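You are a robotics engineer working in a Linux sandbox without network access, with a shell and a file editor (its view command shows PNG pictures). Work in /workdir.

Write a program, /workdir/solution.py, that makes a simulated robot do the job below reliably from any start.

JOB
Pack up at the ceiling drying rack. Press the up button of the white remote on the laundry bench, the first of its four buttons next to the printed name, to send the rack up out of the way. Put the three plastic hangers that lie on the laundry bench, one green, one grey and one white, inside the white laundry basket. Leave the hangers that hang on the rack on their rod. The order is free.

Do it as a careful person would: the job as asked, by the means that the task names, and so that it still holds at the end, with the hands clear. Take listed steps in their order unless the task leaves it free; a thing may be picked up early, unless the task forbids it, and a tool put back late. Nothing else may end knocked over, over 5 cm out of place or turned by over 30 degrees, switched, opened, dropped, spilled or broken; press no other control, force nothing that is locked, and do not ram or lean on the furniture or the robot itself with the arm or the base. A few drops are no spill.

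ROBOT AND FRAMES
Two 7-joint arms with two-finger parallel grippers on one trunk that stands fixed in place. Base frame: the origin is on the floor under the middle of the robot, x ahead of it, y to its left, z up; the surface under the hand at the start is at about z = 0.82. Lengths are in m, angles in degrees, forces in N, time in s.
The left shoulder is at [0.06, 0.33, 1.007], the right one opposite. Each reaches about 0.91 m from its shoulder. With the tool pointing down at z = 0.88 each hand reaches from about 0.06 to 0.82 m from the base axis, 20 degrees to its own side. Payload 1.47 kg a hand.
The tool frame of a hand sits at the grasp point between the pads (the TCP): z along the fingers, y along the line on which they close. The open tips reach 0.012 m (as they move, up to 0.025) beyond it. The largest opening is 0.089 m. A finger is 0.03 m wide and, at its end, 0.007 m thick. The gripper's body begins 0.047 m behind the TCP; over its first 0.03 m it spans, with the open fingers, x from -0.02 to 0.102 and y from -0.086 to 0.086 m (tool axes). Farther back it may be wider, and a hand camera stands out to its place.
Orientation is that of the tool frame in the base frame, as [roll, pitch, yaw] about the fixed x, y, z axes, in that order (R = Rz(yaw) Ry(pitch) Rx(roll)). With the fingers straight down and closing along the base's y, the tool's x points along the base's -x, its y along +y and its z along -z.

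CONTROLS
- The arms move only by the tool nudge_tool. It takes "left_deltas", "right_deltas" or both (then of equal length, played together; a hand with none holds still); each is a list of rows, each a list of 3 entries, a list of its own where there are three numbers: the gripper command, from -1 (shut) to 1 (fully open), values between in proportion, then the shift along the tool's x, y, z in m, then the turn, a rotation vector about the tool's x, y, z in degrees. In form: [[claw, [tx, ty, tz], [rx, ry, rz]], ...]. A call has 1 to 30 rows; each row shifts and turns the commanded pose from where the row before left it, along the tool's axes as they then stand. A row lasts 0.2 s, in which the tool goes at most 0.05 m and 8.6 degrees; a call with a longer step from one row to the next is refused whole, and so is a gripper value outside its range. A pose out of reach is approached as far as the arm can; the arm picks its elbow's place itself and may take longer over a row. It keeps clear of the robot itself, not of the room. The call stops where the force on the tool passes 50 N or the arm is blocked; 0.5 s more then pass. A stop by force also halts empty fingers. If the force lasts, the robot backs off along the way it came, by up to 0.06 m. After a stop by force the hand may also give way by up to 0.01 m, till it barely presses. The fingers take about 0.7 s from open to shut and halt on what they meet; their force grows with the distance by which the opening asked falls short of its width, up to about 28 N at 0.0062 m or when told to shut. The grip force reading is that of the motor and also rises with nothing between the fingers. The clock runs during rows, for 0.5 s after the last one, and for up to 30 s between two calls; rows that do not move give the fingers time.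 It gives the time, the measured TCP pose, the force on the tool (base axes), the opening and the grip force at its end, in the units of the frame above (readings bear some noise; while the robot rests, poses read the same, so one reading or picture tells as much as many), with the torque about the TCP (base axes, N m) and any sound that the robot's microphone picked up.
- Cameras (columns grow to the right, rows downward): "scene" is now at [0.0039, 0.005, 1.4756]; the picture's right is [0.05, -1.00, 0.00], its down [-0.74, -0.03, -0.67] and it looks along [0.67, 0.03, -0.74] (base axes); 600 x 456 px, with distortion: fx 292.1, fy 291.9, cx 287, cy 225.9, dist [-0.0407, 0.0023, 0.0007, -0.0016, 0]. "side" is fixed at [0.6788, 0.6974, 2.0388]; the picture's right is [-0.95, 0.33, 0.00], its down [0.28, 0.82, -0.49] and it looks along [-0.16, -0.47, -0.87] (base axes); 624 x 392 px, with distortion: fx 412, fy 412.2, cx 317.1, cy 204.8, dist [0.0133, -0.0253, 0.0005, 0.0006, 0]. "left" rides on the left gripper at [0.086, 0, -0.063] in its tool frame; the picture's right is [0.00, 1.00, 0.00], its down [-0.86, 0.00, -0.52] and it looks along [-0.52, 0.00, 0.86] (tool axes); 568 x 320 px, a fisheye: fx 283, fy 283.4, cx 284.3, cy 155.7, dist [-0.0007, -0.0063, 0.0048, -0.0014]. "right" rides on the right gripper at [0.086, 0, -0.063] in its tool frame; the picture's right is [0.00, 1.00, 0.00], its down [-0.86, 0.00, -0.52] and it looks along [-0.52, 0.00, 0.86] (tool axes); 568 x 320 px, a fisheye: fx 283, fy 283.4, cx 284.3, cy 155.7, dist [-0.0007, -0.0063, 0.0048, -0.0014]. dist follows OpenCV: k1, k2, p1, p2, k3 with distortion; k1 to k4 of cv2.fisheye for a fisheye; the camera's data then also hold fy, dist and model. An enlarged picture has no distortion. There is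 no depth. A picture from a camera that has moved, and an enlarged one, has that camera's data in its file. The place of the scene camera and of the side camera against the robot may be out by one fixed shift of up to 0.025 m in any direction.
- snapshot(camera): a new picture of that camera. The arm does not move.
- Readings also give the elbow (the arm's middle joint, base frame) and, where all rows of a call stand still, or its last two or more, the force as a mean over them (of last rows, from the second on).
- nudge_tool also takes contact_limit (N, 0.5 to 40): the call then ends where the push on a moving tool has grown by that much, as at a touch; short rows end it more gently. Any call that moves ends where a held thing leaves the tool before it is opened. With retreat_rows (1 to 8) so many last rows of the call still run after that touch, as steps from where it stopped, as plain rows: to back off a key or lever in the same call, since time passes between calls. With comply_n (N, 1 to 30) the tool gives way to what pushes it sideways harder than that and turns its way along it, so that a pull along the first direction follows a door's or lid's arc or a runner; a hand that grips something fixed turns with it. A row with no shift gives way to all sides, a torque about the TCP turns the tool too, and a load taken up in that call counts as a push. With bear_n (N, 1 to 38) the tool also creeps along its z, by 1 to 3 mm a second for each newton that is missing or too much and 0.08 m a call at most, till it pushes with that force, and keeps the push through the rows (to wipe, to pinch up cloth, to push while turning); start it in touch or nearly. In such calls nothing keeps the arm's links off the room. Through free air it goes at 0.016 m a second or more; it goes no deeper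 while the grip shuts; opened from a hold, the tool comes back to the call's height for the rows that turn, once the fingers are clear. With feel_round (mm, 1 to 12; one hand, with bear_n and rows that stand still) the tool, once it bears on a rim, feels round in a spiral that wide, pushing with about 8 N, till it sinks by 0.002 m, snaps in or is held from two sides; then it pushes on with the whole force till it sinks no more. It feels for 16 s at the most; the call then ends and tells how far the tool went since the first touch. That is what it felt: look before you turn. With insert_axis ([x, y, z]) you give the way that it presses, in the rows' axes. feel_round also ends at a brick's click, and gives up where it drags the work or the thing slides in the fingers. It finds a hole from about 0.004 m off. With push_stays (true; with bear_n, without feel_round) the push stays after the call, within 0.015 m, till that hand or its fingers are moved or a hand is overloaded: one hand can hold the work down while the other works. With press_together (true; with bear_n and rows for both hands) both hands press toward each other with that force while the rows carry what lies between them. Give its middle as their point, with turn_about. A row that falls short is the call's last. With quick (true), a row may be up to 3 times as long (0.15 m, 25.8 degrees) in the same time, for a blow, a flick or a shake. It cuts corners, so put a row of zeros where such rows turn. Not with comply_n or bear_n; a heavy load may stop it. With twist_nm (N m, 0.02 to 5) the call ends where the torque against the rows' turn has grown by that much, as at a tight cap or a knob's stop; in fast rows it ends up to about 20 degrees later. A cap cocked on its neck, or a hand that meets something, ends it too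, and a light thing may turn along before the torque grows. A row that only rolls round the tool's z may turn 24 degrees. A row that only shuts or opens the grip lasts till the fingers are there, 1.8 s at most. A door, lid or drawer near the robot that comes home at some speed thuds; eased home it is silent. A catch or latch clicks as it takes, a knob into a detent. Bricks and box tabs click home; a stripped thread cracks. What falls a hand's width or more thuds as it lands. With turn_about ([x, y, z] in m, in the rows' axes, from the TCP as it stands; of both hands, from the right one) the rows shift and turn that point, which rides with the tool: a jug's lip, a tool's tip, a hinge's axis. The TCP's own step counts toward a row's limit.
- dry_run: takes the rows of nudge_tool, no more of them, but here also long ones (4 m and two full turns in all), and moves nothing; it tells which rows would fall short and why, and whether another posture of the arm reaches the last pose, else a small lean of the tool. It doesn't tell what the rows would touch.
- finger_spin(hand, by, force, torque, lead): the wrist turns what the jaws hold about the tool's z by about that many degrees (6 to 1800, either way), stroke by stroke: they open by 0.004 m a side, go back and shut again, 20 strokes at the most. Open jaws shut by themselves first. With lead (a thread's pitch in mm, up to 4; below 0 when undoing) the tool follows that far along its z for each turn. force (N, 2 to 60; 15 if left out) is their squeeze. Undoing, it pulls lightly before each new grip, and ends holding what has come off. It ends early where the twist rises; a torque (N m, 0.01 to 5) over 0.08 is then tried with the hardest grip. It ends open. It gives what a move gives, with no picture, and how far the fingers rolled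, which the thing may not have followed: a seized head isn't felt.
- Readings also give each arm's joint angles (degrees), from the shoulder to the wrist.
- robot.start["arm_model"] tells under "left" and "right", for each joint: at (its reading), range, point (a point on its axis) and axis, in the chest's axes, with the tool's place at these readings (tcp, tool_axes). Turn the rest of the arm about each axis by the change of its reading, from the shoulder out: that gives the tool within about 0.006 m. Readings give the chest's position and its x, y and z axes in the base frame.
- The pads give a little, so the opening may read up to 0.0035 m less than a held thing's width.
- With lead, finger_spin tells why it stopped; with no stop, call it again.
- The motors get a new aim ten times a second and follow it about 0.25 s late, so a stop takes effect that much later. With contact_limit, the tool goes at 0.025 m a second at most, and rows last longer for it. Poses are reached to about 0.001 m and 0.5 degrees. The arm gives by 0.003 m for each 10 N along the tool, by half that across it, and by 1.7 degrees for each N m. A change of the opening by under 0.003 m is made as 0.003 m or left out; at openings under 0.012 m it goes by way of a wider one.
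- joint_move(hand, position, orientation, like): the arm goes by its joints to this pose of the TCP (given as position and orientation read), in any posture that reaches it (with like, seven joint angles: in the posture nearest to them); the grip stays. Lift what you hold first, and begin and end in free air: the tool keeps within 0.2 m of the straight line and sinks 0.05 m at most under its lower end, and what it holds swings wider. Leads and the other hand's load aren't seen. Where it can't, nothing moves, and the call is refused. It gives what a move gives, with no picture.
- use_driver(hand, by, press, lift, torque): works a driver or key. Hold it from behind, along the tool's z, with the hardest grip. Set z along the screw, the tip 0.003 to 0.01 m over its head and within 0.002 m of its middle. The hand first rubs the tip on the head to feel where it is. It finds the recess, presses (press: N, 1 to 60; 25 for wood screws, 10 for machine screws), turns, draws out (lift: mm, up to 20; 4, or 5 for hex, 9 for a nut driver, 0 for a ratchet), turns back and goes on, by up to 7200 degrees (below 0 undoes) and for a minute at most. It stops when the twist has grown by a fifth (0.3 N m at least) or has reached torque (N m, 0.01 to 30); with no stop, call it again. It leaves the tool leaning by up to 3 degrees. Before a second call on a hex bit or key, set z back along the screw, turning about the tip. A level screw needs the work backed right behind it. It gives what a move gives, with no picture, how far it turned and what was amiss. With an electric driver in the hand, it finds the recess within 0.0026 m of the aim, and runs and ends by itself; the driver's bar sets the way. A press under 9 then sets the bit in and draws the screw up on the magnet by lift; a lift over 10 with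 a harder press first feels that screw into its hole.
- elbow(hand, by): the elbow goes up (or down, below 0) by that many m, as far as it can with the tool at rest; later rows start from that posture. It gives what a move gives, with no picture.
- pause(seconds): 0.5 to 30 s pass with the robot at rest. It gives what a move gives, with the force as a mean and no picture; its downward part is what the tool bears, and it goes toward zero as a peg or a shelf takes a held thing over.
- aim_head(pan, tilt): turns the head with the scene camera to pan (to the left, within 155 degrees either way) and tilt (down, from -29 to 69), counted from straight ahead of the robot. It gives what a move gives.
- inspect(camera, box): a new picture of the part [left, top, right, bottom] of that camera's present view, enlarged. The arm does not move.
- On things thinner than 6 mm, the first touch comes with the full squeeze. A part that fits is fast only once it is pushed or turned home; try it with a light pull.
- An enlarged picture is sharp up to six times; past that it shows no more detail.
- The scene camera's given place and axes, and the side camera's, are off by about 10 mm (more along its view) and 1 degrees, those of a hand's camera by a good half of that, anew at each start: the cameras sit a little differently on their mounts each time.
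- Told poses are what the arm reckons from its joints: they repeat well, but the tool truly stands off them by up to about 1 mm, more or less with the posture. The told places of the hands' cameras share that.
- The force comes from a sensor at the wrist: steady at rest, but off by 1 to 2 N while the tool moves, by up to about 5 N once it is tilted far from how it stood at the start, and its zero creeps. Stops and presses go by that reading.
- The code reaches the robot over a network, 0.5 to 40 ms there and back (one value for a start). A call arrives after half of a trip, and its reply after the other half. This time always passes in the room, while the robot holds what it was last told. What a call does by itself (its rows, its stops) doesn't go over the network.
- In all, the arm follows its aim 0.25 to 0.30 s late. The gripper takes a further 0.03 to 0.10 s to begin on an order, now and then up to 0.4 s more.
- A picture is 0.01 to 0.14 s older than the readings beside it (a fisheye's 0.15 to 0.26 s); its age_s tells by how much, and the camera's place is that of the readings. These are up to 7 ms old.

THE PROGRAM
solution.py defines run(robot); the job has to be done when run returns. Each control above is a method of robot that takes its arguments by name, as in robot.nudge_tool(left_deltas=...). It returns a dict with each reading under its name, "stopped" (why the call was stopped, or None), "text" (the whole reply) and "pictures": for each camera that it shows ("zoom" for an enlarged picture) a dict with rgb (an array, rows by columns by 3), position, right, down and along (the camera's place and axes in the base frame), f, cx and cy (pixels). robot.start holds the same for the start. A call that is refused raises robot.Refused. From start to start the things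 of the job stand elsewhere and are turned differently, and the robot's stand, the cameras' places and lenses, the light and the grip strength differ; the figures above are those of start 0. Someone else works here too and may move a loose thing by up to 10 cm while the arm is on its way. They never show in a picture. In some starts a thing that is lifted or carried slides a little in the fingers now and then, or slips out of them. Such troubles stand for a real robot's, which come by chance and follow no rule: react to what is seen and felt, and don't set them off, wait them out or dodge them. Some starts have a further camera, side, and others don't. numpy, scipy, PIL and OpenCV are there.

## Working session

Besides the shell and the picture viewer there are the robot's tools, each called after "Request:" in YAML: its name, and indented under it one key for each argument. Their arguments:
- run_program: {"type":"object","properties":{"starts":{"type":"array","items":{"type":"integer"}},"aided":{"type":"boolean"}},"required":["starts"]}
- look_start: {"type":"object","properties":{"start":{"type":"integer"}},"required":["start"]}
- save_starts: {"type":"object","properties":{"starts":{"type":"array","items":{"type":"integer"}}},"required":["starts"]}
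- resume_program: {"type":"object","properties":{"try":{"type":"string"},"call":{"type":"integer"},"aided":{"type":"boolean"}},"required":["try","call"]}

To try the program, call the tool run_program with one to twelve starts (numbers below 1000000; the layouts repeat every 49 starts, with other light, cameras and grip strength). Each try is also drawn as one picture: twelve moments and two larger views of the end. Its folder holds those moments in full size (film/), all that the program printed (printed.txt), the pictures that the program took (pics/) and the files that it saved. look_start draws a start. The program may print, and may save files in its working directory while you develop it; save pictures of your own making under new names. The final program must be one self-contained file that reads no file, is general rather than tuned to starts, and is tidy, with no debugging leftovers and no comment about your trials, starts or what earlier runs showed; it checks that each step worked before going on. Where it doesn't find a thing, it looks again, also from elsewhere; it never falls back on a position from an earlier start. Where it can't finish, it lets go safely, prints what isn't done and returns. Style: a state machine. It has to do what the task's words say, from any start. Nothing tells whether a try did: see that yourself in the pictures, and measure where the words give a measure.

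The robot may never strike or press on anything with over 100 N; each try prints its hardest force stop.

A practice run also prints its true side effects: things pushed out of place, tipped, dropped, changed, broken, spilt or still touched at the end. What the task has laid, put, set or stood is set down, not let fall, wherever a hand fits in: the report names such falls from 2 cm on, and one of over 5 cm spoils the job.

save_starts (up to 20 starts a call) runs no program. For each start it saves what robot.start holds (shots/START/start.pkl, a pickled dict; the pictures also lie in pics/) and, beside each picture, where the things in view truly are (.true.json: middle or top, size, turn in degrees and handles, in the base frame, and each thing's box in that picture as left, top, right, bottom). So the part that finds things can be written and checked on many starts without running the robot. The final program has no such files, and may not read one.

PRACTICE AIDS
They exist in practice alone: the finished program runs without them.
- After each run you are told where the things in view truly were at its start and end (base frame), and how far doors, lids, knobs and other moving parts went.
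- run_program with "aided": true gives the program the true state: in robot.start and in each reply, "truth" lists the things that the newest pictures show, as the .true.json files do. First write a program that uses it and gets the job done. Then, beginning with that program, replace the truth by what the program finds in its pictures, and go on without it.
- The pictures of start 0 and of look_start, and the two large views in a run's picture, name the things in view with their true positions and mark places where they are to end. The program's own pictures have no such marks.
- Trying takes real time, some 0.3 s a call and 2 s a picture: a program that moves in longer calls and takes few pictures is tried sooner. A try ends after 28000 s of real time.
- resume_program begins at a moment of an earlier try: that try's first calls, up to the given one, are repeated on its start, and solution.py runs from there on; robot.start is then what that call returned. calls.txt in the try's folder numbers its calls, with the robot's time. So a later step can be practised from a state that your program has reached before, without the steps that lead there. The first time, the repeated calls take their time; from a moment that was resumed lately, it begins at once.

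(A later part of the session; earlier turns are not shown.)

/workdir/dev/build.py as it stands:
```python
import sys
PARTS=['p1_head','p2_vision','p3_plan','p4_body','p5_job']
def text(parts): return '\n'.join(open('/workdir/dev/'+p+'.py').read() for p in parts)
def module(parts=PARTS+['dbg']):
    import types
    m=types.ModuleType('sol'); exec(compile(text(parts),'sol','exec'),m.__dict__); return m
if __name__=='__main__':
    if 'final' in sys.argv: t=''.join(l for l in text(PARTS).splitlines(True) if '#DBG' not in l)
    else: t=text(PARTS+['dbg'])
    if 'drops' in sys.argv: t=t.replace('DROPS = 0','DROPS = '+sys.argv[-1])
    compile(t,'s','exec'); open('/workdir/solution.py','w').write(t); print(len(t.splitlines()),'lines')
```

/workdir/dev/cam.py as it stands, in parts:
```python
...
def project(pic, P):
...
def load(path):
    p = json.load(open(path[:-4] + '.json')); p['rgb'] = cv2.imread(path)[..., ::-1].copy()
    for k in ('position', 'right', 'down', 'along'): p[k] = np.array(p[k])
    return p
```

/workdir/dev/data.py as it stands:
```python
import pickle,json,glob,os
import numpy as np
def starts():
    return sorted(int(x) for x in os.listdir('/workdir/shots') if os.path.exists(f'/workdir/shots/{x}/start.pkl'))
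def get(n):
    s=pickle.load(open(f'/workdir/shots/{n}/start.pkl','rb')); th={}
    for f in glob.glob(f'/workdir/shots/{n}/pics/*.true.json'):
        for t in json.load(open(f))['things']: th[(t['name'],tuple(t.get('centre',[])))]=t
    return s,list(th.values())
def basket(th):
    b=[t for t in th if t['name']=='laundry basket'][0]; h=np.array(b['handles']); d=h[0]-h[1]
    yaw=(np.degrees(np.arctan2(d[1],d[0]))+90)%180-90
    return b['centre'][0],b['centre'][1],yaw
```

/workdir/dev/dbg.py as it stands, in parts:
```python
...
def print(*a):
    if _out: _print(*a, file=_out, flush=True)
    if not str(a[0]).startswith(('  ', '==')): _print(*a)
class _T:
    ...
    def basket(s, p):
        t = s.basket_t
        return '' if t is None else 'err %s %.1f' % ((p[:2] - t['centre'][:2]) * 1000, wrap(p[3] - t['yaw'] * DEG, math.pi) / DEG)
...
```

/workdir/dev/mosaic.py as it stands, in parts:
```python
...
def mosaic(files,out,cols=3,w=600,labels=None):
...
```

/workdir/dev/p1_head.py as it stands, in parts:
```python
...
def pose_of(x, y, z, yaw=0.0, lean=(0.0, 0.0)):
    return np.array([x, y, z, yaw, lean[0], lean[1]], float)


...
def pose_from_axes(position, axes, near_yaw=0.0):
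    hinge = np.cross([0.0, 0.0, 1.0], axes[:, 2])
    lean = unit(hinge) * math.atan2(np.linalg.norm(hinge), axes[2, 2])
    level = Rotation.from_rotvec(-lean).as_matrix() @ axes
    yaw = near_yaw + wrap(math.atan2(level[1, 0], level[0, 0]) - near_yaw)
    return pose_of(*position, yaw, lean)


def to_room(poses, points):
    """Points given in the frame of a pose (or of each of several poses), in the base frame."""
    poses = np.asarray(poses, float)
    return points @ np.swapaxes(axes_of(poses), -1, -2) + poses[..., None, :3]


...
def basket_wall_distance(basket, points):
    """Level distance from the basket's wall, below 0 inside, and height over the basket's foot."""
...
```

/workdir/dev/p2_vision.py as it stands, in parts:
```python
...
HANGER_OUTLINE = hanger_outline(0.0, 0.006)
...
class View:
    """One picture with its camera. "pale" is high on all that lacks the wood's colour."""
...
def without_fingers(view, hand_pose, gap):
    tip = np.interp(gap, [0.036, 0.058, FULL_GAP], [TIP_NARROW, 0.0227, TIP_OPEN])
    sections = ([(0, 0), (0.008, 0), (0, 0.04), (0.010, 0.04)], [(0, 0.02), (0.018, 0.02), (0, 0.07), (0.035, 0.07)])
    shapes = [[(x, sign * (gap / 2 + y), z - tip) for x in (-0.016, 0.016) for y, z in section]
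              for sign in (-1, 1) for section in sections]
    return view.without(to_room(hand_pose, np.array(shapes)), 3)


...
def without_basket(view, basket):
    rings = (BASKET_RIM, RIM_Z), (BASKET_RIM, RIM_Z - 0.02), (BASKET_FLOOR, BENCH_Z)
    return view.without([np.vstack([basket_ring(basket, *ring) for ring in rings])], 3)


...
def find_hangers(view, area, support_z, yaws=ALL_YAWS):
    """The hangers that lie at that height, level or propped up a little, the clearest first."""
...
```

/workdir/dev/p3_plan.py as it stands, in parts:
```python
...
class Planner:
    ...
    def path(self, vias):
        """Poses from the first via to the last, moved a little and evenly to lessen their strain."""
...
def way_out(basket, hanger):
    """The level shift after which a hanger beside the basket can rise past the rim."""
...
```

View /workdir/runs/021_start107/film.png

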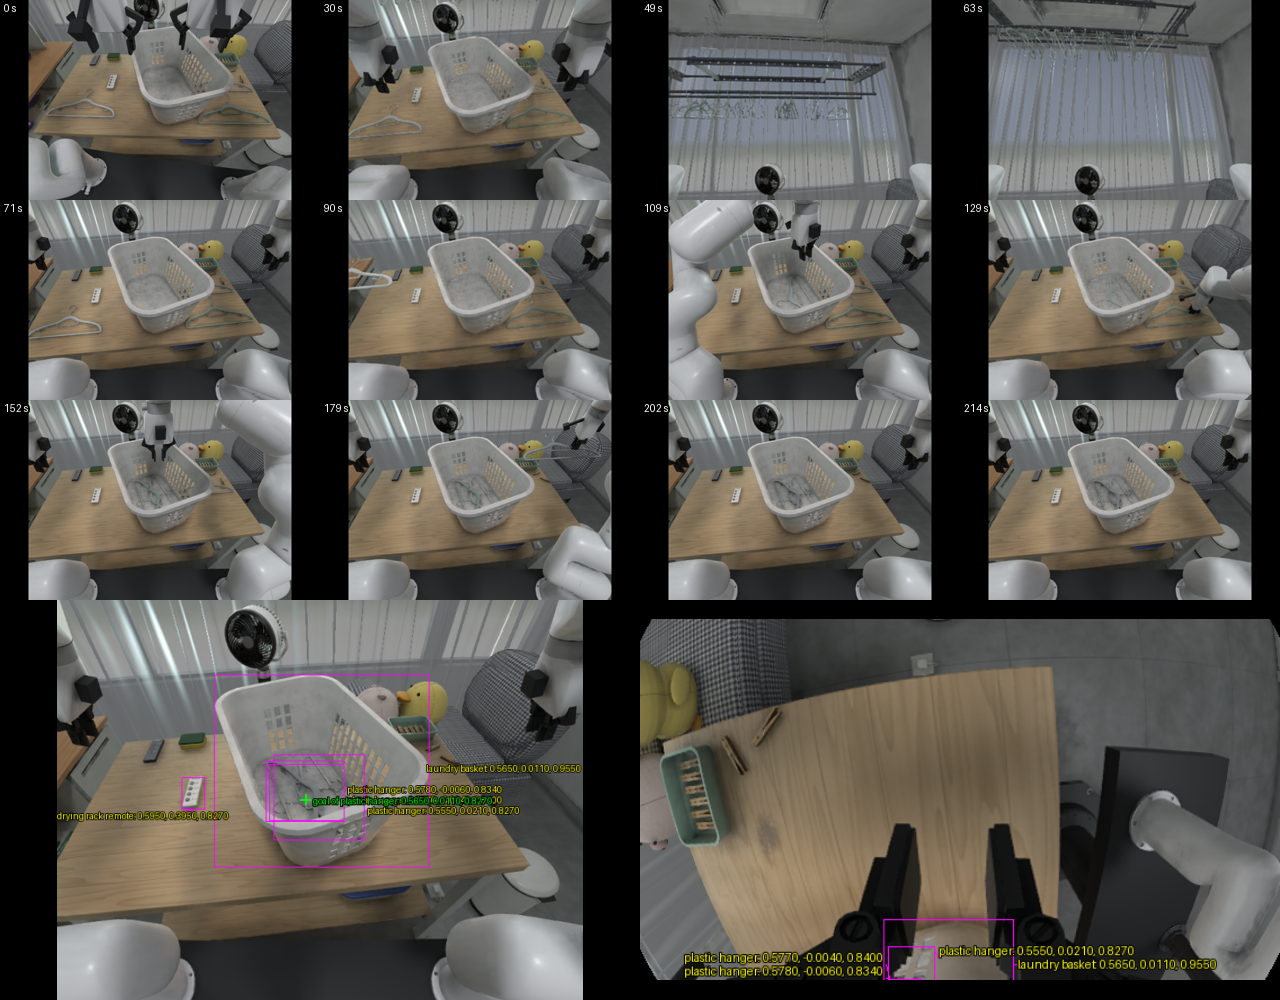

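```bash
cd /workdir/runs; cat 021_start107/printed.txt; ls 021_start107/pics 021_start107/film | tr '\n' ' '; cat ../dev/mosaic.py; cat ../dev/runlib.py; python - <<'E'
import sys; sys.path.insert(0,'/workdir/dev')
import data
for n in (9,58,107):
    s,th=data.get(n)
    print(n)
    for t in th:
        if 'peg' in t['name'] or t['name'] in('plastic hanger','laundry basket') and t['centre'][2]<1.3: print('  ',t['name'],t['centre'],t.get('yaw'),t.get('size'))
E
```

```text
The rack is up and the hangers lie in the basket.
021_start107/film: 00_0s.png 01_30s.png 02_49s.png 03_63s.png 04_71s.png 05_90s.png 06_109s.png 07_129s.png 08_152s.png 09_179s.png 10_202s.png 11_214s.png  021_start107/pics: 000_left.json 000_left.png 000_right.json 000_right.png 000_scene.json 000_scene.png 000_side.json 000_side.png 004_left.json 004_left.png 005_right.json 005_right.png 012_scene.json 012_scene.png 016_scene.json 016_scene.png 017_left.json 017_left.png 021_left.json 021_left.png 023_left.json 023_left.png 031_scene.json 031_scene.png 034_scene.json 034_scene.png 037_scene.json 037_scene.png 040_scene.json 040_scene.png 042_scene.json 042_scene.png 043_left.json 043_left.png 046_scene.json 046_scene.png 047_left.json 047_left.png 053_left.json 053_left.png 057_scene.json 057_scene.png 058_left.json 058_left.png 061_scene.json 061_scene.png 062_left.json 062_left.png 069_scene.json 069_scene.png 070_left.json 070_left.png 072_scene.json 072_scene.png 073_left.json 073_left.png 074_right.json 074_right.png 077_scene.json 077_scene.png 078_right.json 078_right.png 084_right.json 084_right.png 087_scene.json 087_scene.png 088_right.json 088_right.png 090_scene.json 090_scene.png 091_right.json 091_right.png 098_scene.json 098_scene.png 099_right.json 099_right.png 101_scene.json 101_scene.png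 102_left.json 102_left.png 103_right.json 103_right.png 105_scene.json 105_scene.png 106_right.json 106_right.png 111_right.json 111_right.png 115_scene.json 115_scene.png 116_right.json 116_right.png 118_scene.json 118_scene.png 119_right.json 119_right.png 126_scene.json 126_scene.png 127_right.json 127_right.png 129_scene.json 129_scene.png 130_left.json 130_left.png 131_right.json 131_right.png 132_scene.json 132_scene.png 134_scene.json 134_scene.png 136_scene.json 136_scene.png import sys,cv2,numpy as np
def mosaic(files,out,cols=3,w=600,labels=None):
    ims=[]
    for i,f in enumerate(files):
        im=cv2.imread(f) if isinstance(f,str) else f
        im=cv2.resize(im,(w,int(im.shape[0]*w/im.shape[1])),interpolation=cv2.INTER_AREA if w<im.shape[1] else cv2.INTER_CUBIC)
        if labels: cv2.putText(im,str(labels[i]),(5,22),0,0.7,(0,0,255),2)
        ims.append(im)
    h=max(i.shape[0] for i in ims)
    ims=[np.pad(i,((0,h-i.shape[0]),(0,0),(0,0))) for i in ims]
    while len(ims)%cols: ims.append(np.zeros_like(ims[0]))
    cv2.imwrite(out,np.vstack([np.hstack(ims[i:i+cols]) for i in range(0,len(ims),cols)]))
import glob,pickle,re,os
import numpy as np
from cam import load
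def shots(run):
    """[(file, camera, readings, truth, state)]"""
    run=run if '/' in run else '/workdir/runs/'+run
    log=pickle.load(open(run+'/log.pkl','rb')); fs=[f for f in sorted(glob.glob(run+'/pics/*.png')) if not os.path.basename(f).startswith('000')]
    out=[]; last=None; k=0
    for e in log:
        n,kw,r=e[:3]
        if 'left_position' in r: last=r
        if n in('snapshot','inspect'):
            out.append(dict(f=fs[k],cam=kw['camera'],r=last,truth=r.get('truth') or [],state=e[3] if len(e)>3 else '',run=run)); k+=1
    return out
def shifts(run):
    run=run if '/' in run else '/workdir/runs/'+run
    t=open(run+'/dbg.txt' if os.path.exists(run+'/dbg.txt') else run+'/printed.txt').read(); d={}
    for h in('left','right'):
        d[h]=np.r_[np.array(re.search(r'calib %s \[(.*?)\]'%h,t).group(1).split(),float)/1000,0,0,0]
    x=np.array(re.search(r'scene \[(.*?)\]',t).group(1).replace(',',' ').split(),float)
    d['scene']=x if len(x)==6 else np.r_[x[:3],0,0,0]
    return d
def view(m,s):
    b=m.Body.__new__(m.Body); b.readings=s['r']; b.corrections=shifts(s['run'])
    return b.corrected(s['cam'],m.View(load(s['f']))), b
9
   plastic hanger [0.472, -0.353, 0.823] -84.0 [0.409, 0.006, 0.215]
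   laundry basket [0.565, 0.011, 0.955] -157.0 [0.58, 0.39, 0.27]
   plastic hanger [0.703, -0.326, 0.823] -84.0 [0.409, 0.006, 0.215]
   plastic hanger [0.41, 0.506, 0.823] -84.0 [0.409, 0.006, 0.215]
58
   plastic hanger [0.472, -0.353, 0.823] -84.0 [0.409, 0.006, 0.215]
   laundry basket [0.565, 0.011, 0.955] -157.0 [0.58, 0.39, 0.27]
   plastic hanger [0.703, -0.326, 0.823] -84.0 [0.409, 0.006, 0.215]
   plastic hanger [0.41, 0.506, 0.823] -84.0 [0.409, 0.006, 0.215]
107
   plastic hanger [0.472, -0.353, 0.823] -84.0 [0.409, 0.006, 0.215]
   laundry basket [0.565, 0.011, 0.955] -157.0 [0.58, 0.39, 0.27]
   plastic hanger [0.703, -0.326, 0.823] -84.0 [0.409, 0.006, 0.215]
   plastic hanger [0.41, 0.506, 0.823] -84.0 [0.409, 0.006, 0.215]
```

```bash
cd /workdir/dev; python - <<'E'
from mosaic import mosaic
r='/workdir/runs/021_start107/pics/'
fs=['074_right','103_right','106_right','111_right','116_right','131_right']
mosaic([r+f+'.png' for f in fs],'m1.png',cols=2,w=800,labels=fs)
E
sed -n 80,110p /workdir/runs/021_start107/calls.txt | cut -c1-100 | tr '\n' ';'
```

```text
80 151.6 s nudge_tool;81 151.6 s snapshot;82 151.6 s snapshot;83 157.2 s nudge_tool;84 157.3 s snapshot;85 157.3 s snapshot;86 158.1 s snapshot;87 165.2 s nudge_tool;88 165.2 s snapshot;89 165.2 s snapshot;90 167.6 s nudge_tool;91 170.2 s nudge_tool;92 171.1 s nudge_tool;93 172.7 s nudge_tool;94 172.7 s snapshot;95 176.0 s nudge_tool;96 178.9 s nudge_tool;97 178.9 s snapshot;98 179.0 s snapshot;99 184.6 s nudge_tool;100 184.7 s snapshot;101 184.7 s snapshot;102 187.7 s nudge_tool;103 190.6 s nudge_tool;104 191.9 s nudge_tool;105 193.3 s nudge_tool;106 195.8 s nudge_tool;107 195.9 s snapshot;108 195.9 s snapshot;109 201.5 s nudge_tool;110 201.5 s snapshot;
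```

View /workdir/dev/m1.png

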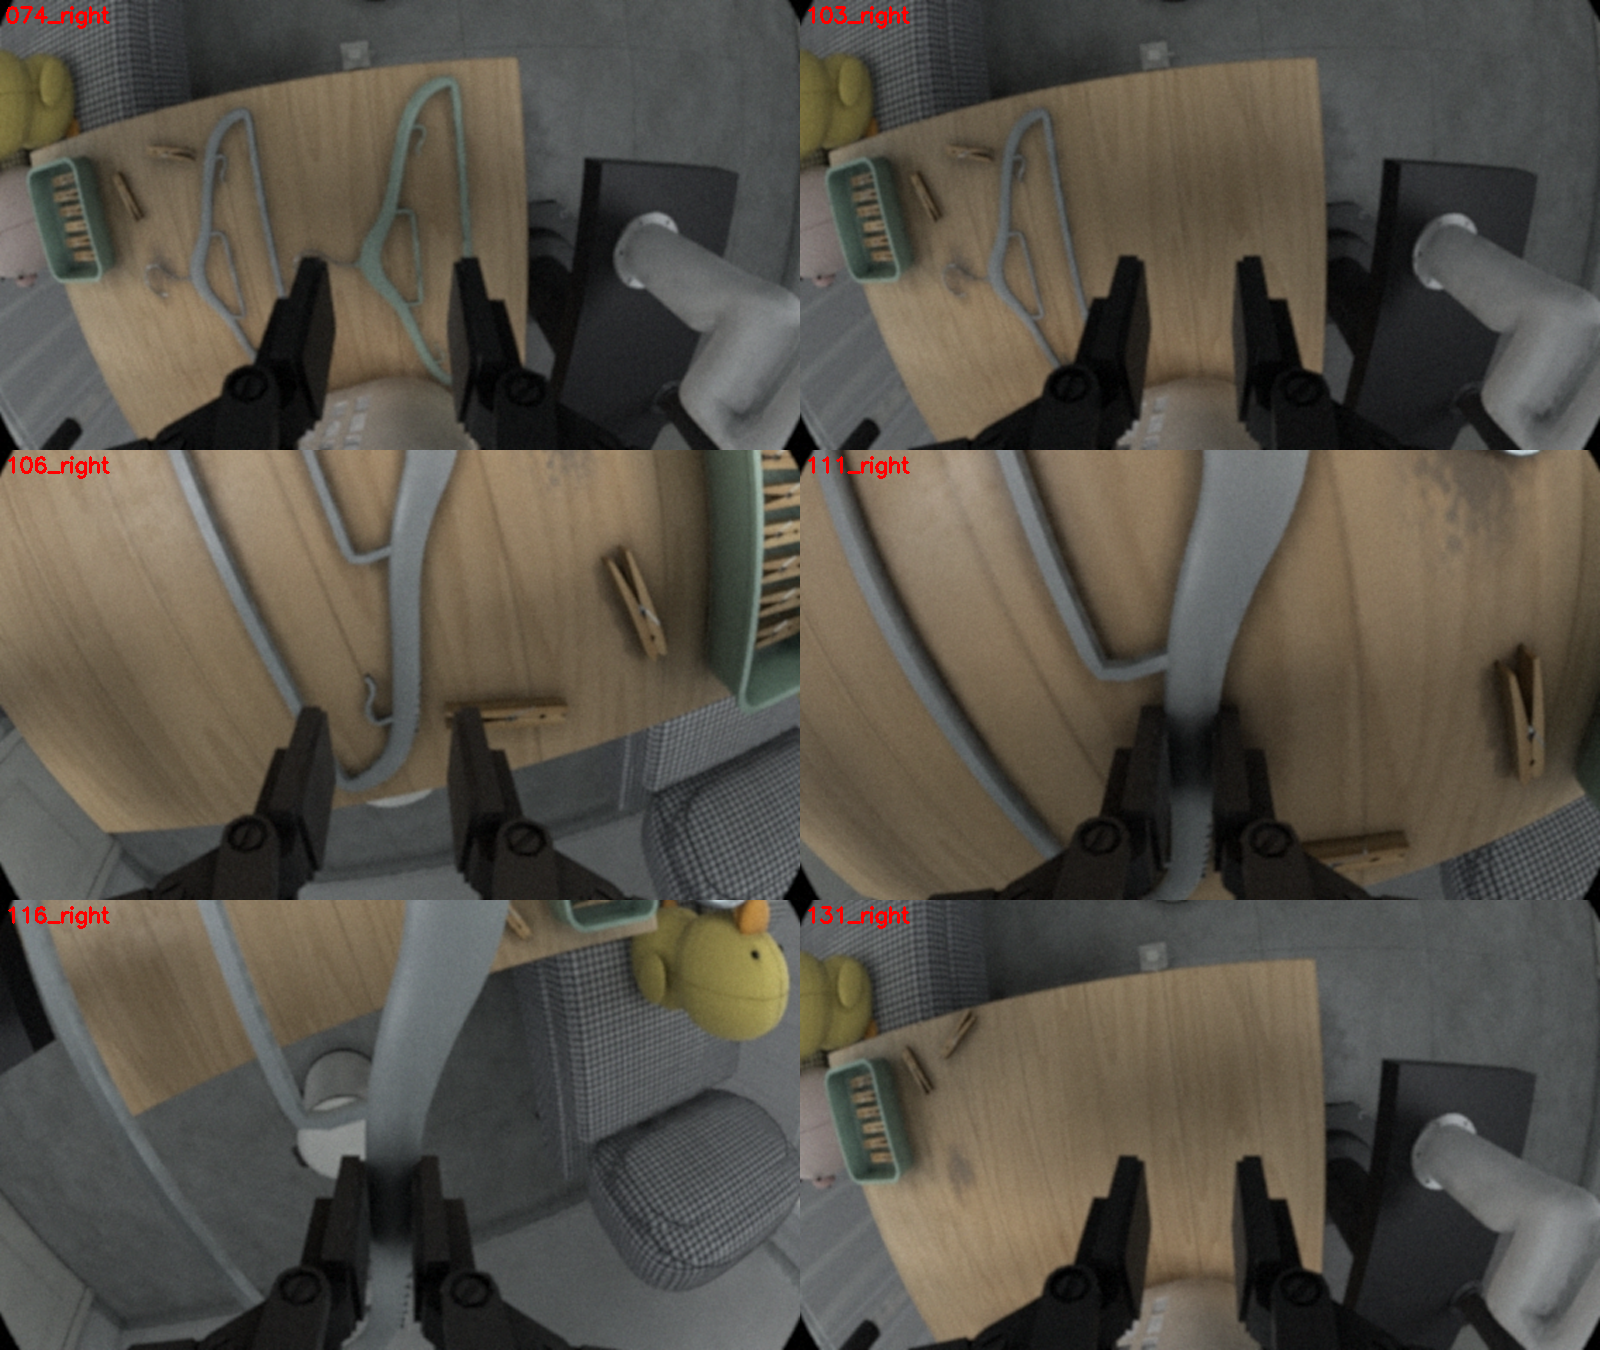

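```bash
cd /workdir/dev; python - <<'E'
import build,data,numpy as np
m=build.module()
for n in data.starts():
    if n>48 or n in(8,23): continue
    s,th=data.get(n); x,y,yaw=data.basket(th); b=m.pose_of(x,y,m.RIM_Z,yaw*m.DEG)
    out=[]
    for t in th:
        if t['name']=='plastic hanger' and t['centre'][2]<1.0:
            h=m.pose_of(*t['centre'],t['yaw']*m.DEG)
            out.append('%.3f %s'%(m.basket_wall_distance(b,m.to_room(h,m.HANGER_POINTS))[0].min(), np.round(m.way_out(b,h)[:2],2)))
    print(n,round(yaw),out)
E
cd ../runs; ls 021_start111/pics | grep png | tr '\n' ' '; cut -c1-60 021_start111/calls.txt | sed -n 84,170p | tr '\n' ';'
```

```text
0 6 ['0.097 [-0.01 -0.01]', '0.090 [-0.   -0.01]', '0.097 [0. 0.]']
1 -1 ['0.097 [-0.01 -0.01]', '0.083 [-0.01 -0.02]', '0.098 [0. 0.]']
2 -4 ['0.102 [0. 0.]', '0.082 [-0.01 -0.02]', '0.094 [0.01 0.01]']
3 -2 ['0.168 [0. 0.]', '0.102 [0. 0.]', '0.119 [0. 0.]']
4 6 ['0.149 [0. 0.]', '0.102 [0. 0.]', '0.106 [0.01 0.01]']
5 9 ['0.130 [0. 0.]', '0.085 [-0.01 -0.02]', '0.121 [0. 0.]']
6 3 ['0.116 [0. 0.]', '0.093 [-0.01 -0.01]', '0.091 [0.   0.01]']
7 -4 ['0.092 [-0.02 -0.01]', '0.078 [-0.   -0.02]', '0.104 [0. 0.]']
9 23 ['0.016 [-0.06 -0.07]', '0.010 [ 0.05 -0.08]', '0.217 [0. 0.]']
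10 -4 ['0.095 [-0.01 -0.  ]', '0.085 [-0.02 -0.01]', '0.094 [0.01 0.  ]']
11 -5 ['0.120 [0. 0.]', '0.091 [-0.01 -0.01]', '0.091 [0.01 0.02]']
12 2 ['0.094 [-0.   -0.01]', '0.082 [-0.01 -0.02]', '0.104 [0. 0.]']
13 -2 ['0.086 [-0.01 -0.02]', '0.082 [-0.01 -0.02]', '0.106 [0. 0.]']
14 7 ['0.098 [-0.   -0.01]', '0.092 [-0.01 -0.01]', '0.102 [0. 0.]']
15 -2 ['0.096 [0. 0.]', '0.098 [0. 0.]', '0.090 [0.01 0.01]']
16 2 ['0.095 [-0.01 -0.01]', '0.085 [-0.01 -0.02]', '0.094 [0.01 0.  ]']
17 -7 ['0.121 [0. 0.]', '0.107 [0. 0.]', '0.068 [0.01 0.03]']
18 -1 ['0.144 [0. 0.]', '0.105 [0. 0.]', '0.088 [-0.01  0.02]']
19 -2 ['0.082 [-0.01 -0.02]', '0.074 [-0.01 -0.03]', '0.107 [0. 0.]']
20 27 ['0.005 [-0.07 -0.08]', '0.127 [0. 0.]', '0.233 [0. 0.]']
22 -3 ['0.157 [0. 0.]', '0.086 [-0.   -0.01]', '0.137 [0. 0.]']
24 -4 ['0.095 [-0.01 -0.  ]', '0.085 [-0.02 -0.01]', '0.094 [0.01 0.  ]']
25 1 ['0.094 [-0.01 -0.01]', '0.084 [-0.01 -0.02]', '0.094 [0.01 0.  ]']
26 3 ['0.095 [-0.01 -0.01]', '0.085 [-0.01 -0.02]', '0.094 [0.01 0.01]']
28 5 ['0.094 [-0.01 -0.01]', '0.084 [-0.01 -0.02]', '0.095 [0.01 0.  ]']
29 6 ['0.095 [-0.01 -0.01]', '0.085 [-0.01 -0.02]', '0.095 [0.01 0.  ]']
30 -1 ['0.094 [-0.01 -0.01]', '0.084 [-0.01 -0.02]', '0.095 [0.01 0.  ]']
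31 -1 ['0.093 [-0.01 -0.01]', '0.083 [-0.01 -0.02]', '0.096 [0. 0.]']
34 2 ['0.095 [-0.01 -0.01]', '0.084 [-0.01 -0.02]', '0.095 [0.01 0.  ]']
35 3 ['0.094 [-0.01 -0.01]', '0.084 [-0.01 -0.02]', '0.095 [0.01 0.  ]']
36 5 ['0.088 [ 0.   -0.01]', '0.081 [-0.01 -0.02]', '0.101 [0. 0.]']
37 -2 ['0.095 [-0.01 -0.  ]', '0.085 [-0.01 -0.02]', '0.094 [0.01 0.  ]']
38 2 ['0.094 [-0.01 -0.01]', '0.084 [-0.01 -0.02]', '0.095 [0.01 0.  ]']
39 5 ['0.093 [-0.01 -0.01]', '0.083 [-0.01 -0.02]', '0.096 [0. 0.]']
40 -2 ['0.095 [-0.01 -0.01]', '0.084 [-0.01 -0.02]', '0.095 [0.01 0.  ]']
41 1 ['0.094 [-0.01 -0.01]', '0.084 [-0.01 -0.02]', '0.095 [0.01 0.  ]']
42 -2 ['0.094 [-0.01 -0.01]', '0.083 [-0.01 -0.02]', '0.096 [0. 0.]']
43 -5 ['0.094 [-0.01 -0.01]', '0.085 [-0.02 -0.01]', '0.095 [0.01 0.  ]']
44 3 ['0.095 [-0.01 -0.01]', '0.085 [-0.01 -0.02]', '0.095 [0.01 0.  ]']
45 -1 ['0.094 [-0.01 -0.01]', '0.084 [-0.01 -0.02]', '0.095 [0.01 0.  ]']
46 -7 ['0.121 [0. 0.]', '0.106 [0. 0.]', '0.070 [0.01 0.03]']
47 6 ['0.095 [-0.01 -0.01]', '0.086 [ 0.   -0.01]', '0.093 [0.01 0.01]']
48 -1 ['0.095 [-0.01 -0.01]', '0.085 [-0.01 -0.02]', '0.095 [0.01 0.  ]']
000_left.png 000_right.png 000_scene.png 000_side.png 004_left.png 005_right.png 012_scene.png 016_scene.png 017_left.png 021_left.png 023_left.png 031_scene.png 034_scene.png 037_scene.png 040_scene.png 042_scene.png 043_left.png 046_scene.png 047_left.png 053_left.png 057_scene.png 058_left.png 061_scene.png 062_left.png 069_scene.png 070_left.png 073_scene.png 074_left.png 075_right.png 078_scene.png 079_right.png 085_right.png 088_scene.png 089_right.png 091_scene.png 092_right.png 099_scene.png 100_right.png 102_scene.png 103_left.png 104_right.png 106_scene.png 107_right.png 112_right.png 116_scene.png 117_right.png 119_scene.png 120_right.png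 127_scene.png 128_right.png 130_scene.png 131_left.png 132_right.png 134_scene.png 135_right.png 137_scene.png 138_left.png 139_right.png 141_scene.png 142_right.png 144_scene.png 145_left.png 146_right.png 148_scene.png 149_right.png 151_scene.png 152_left.png 153_right.png 155_scene.png 156_right.png 158_scene.png 159_left.png 160_right.png 162_scene.png 163_right.png 165_scene.png 166_left.png 167_right.png 168_scene.png 171_scene.png 172_left.png 173_right.png 174_scene.png 177_scene.png 178_left.png 179_right.png 180_scene.png 184_scene.png 186_scene.png 84 158.2 s snapshot;85 158.3 s snapshot;86 159.1 s snapshot;87 166.2 s nudge_tool;88 166.2 s snapshot;89 166.2 s snapshot;90 168.6 s nudge_tool;91 171.1 s nudge_tool;92 172.0 s nudge_tool;93 173.6 s nudge_tool;94 173.6 s snapshot;95 176.0 s nudge_tool;96 178.8 s nudge_tool;97 178.8 s snapshot;98 178.8 s snapshot;99 184.9 s nudge_tool;100 184.9 s snapshot;101 185.0 s snapshot;102 188.1 s nudge_tool;103 190.7 s nudge_tool;104 192.1 s nudge_tool;105 193.4 s nudge_tool;106 196.0 s nudge_tool;107 196.0 s snapshot;108 196.1 s snapshot;109 201.3 s nudge_tool;110 201.3 s snapshot;111 201.3 s snapshot;112 202.2 s snapshot;113 207.4 s nudge_tool;114 207.5 s snapshot;115 207.5 s snapshot;116 211.7 s nudge_tool;117 211.7 s snapshot;118 211.7 s snapshot;119 212.6 s snapshot;120 217.5 s nudge_tool;121 217.5 s snapshot;122 217.6 s snapshot;123 221.7 s nudge_tool;124 221.7 s snapshot;125 221.8 s snapshot;126 222.5 s snapshot;127 227.2 s nudge_tool;128 227.2 s snapshot;129 227.2 s snapshot;130 231.4 s nudge_tool;131 231.4 s snapshot;132 231.4 s snapshot;133 232.2 s snapshot;134 237.6 s nudge_tool;135 237.6 s snapshot;136 237.7 s snapshot;137 242.2 s nudge_tool;138 242.3 s snapshot;139 242.3 s snapshot;140 243.1 s snapshot;141 247.9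 s nudge_tool;142 247.9 s snapshot;143 248.0 s snapshot;144 252.1 s nudge_tool;145 252.1 s snapshot;146 252.2 s snapshot;147 253.0 s snapshot;148 254.3 s snapshot;149 257.0 s nudge_tool;150 258.8 s nudge_tool;151 258.8 s snapshot;152 258.8 s snapshot;153 259.8 s snapshot;154 260.6 s snapshot;155 264.2 s nudge_tool;156 267.1 s nudge_tool;157 267.2 s snapshot;158 267.2 s snapshot;159 267.8 s snapshot;160 268.4 s snapshot;161 271.4 s nudge_tool;162 273.7 s nudge_tool;163 275.4 s aim_head;164 275.4 s snapshot;165 282.0 s pause;166 282.0 s snapshot;167 283.7 s aim_head;
```

View /workdir/runs/021_start111/film.png

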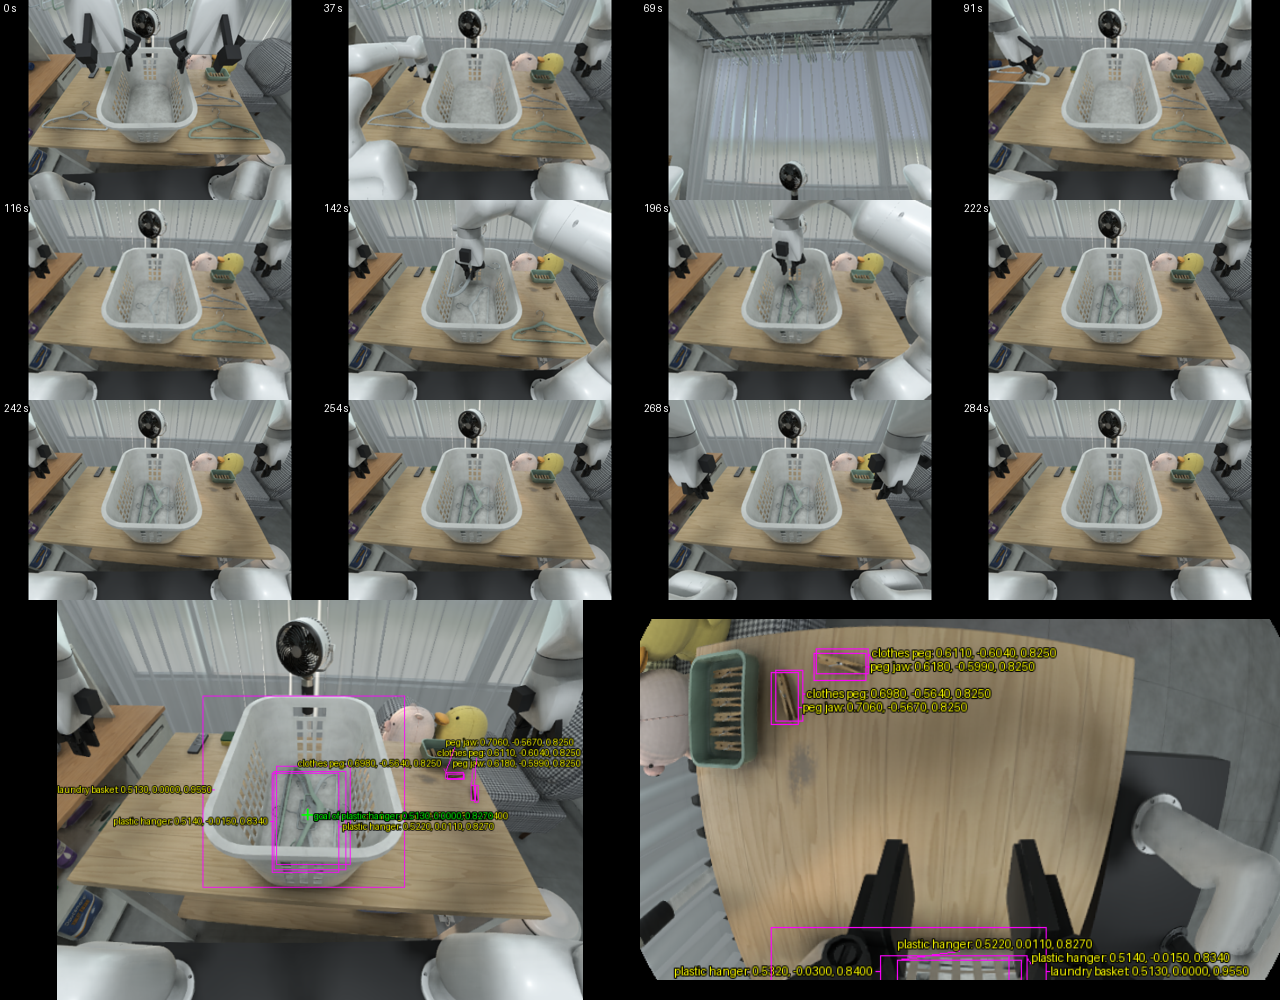

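```bash
cd /workdir/dev; cat cam.py | head -30; cat > t21.py <<'E'
import build,numpy as np,cv2,sys
from cam import load
from mosaic import mosaic
m=build.module()
r='/workdir/runs/021_start111/pics/'
b=m.pose_of(0.513,0.0,m.RIM_Z,-2*m.DEG)
ims=[];lab=[]
def hand_pose(v):
    # camera axes in the tool frame
    C=np.array([[0,1,0],[-0.856,0,-0.517],[-0.517,0,0.856]]).T
    R=v.axes@C.T; p=v.position-R@np.array([0.086,0,-0.063])
    return m.pose_from_axes(p,R*m.TOOL_FLIP)
for f in ['131_left','132_right','135_right','139_right','167_right','168_scene']:
    p=load(r+f+'.png'); v=m.View(p)
    if 'scene' not in f: v=m.without_fingers(v,hand_pose(v),0.028)
    v=m.without_basket(v,b)
    found=m.find_hangers(v,m.BENCH_AREA,m.BENCH_Z); print(f,m.T.pop(),found)
    im=cv2.resize(p['rgb'][...,::-1].copy(),None,fx=2,fy=2)
    im=(im*(0.6+0.4*cv2.resize(v.clear,None,fx=2,fy=2))[...,None]).astype(np.uint8)
    for h in found:
        u,w=v.project(m.to_room(h,m.HANGER_OUTLINE.points))
        for a,c in zip(u,w): cv2.circle(im,(int(2*a),int(2*c)),1,(0,0,255),-1)
    ims.append(im);lab.append(f)
mosaic(ims,'m1.png',cols=2,w=900,labels=lab)
E
python t21.py
```

```text
import numpy as np, cv2, json
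def project(pic, P):
    d = np.asarray(P, float) - np.asarray(pic['position'])
    x, y, z = d @ np.asarray(pic['right']), d @ np.asarray(pic['down']), d @ np.asarray(pic['along'])
    k = pic.get('dist'); model = pic.get('model')
    if model == 'fisheye':
        r = np.hypot(x, y) + 1e-12; t = np.arctan2(r, z); t2 = t * t
        s = t * (1 + t2 * (k[0] + t2 * (k[1] + t2 * (k[2] + t2 * k[3])))) / r
        a, b, ok = x * s, y * s, t < 1.15
    else:
        zz = np.maximum(z, 1e-6); a, b = x / zz, y / zz; r2 = a * a + b * b; ok = (z > 0) & (r2 < 2.6)
        if k is not None:
            s = 1 + r2 * (k[0] + r2 * (k[1] + r2 * k[4]))
            a, b = a * s + 2 * k[2] * a * b + k[3] * (r2 + 2 * a * a), b * s + k[2] * (r2 + 2 * b * b) + 2 * k[3] * a * b
    u, v = pic['cx'] + pic['f'] * a, pic['cy'] + pic.get('fy', pic['f']) * b
    h, w = pic['rgb'].shape[:2]
    return u, v, ok & (u >= 0) & (v >= 0) & (u <= w - 1) & (v <= h - 1)
def ortho(pic, c, yaw, us, vs, z):
    a = np.radians(yaw); ex = np.array([np.cos(a), np.sin(a), 0]); ey = np.array([-np.sin(a), np.cos(a), 0])
    U, V = np.meshgrid(us, vs)
    P = np.array([c[0], c[1], z]) + U[..., None] * ex + V[..., None] * ey
    u, v, ok = project(pic, P)
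    im = cv2.remap(pic['rgb'], u.astype('f4'), v.astype('f4'), cv2.INTER_CUBIC); im[~ok] = 0
    return im
def load(path):
    p = json.load(open(path[:-4] + '.json')); p['rgb'] = cv2.imread(path)[..., ::-1].copy()
    for k in ('position', 'right', 'down', 'along'): p[k] = np.array(p[k])
    return p
131_left [] []
132_right [0.5, 0.5, 0.49, 0.49, 0.46, 0.42] []
135_right [] []
139_right [0.5, 0.49, 0.49, 0.48, 0.43, 0.39] []
167_right [0.5, 0.49, 0.49, 0.49, 0.47, 0.42] []
168_scene [] []
```

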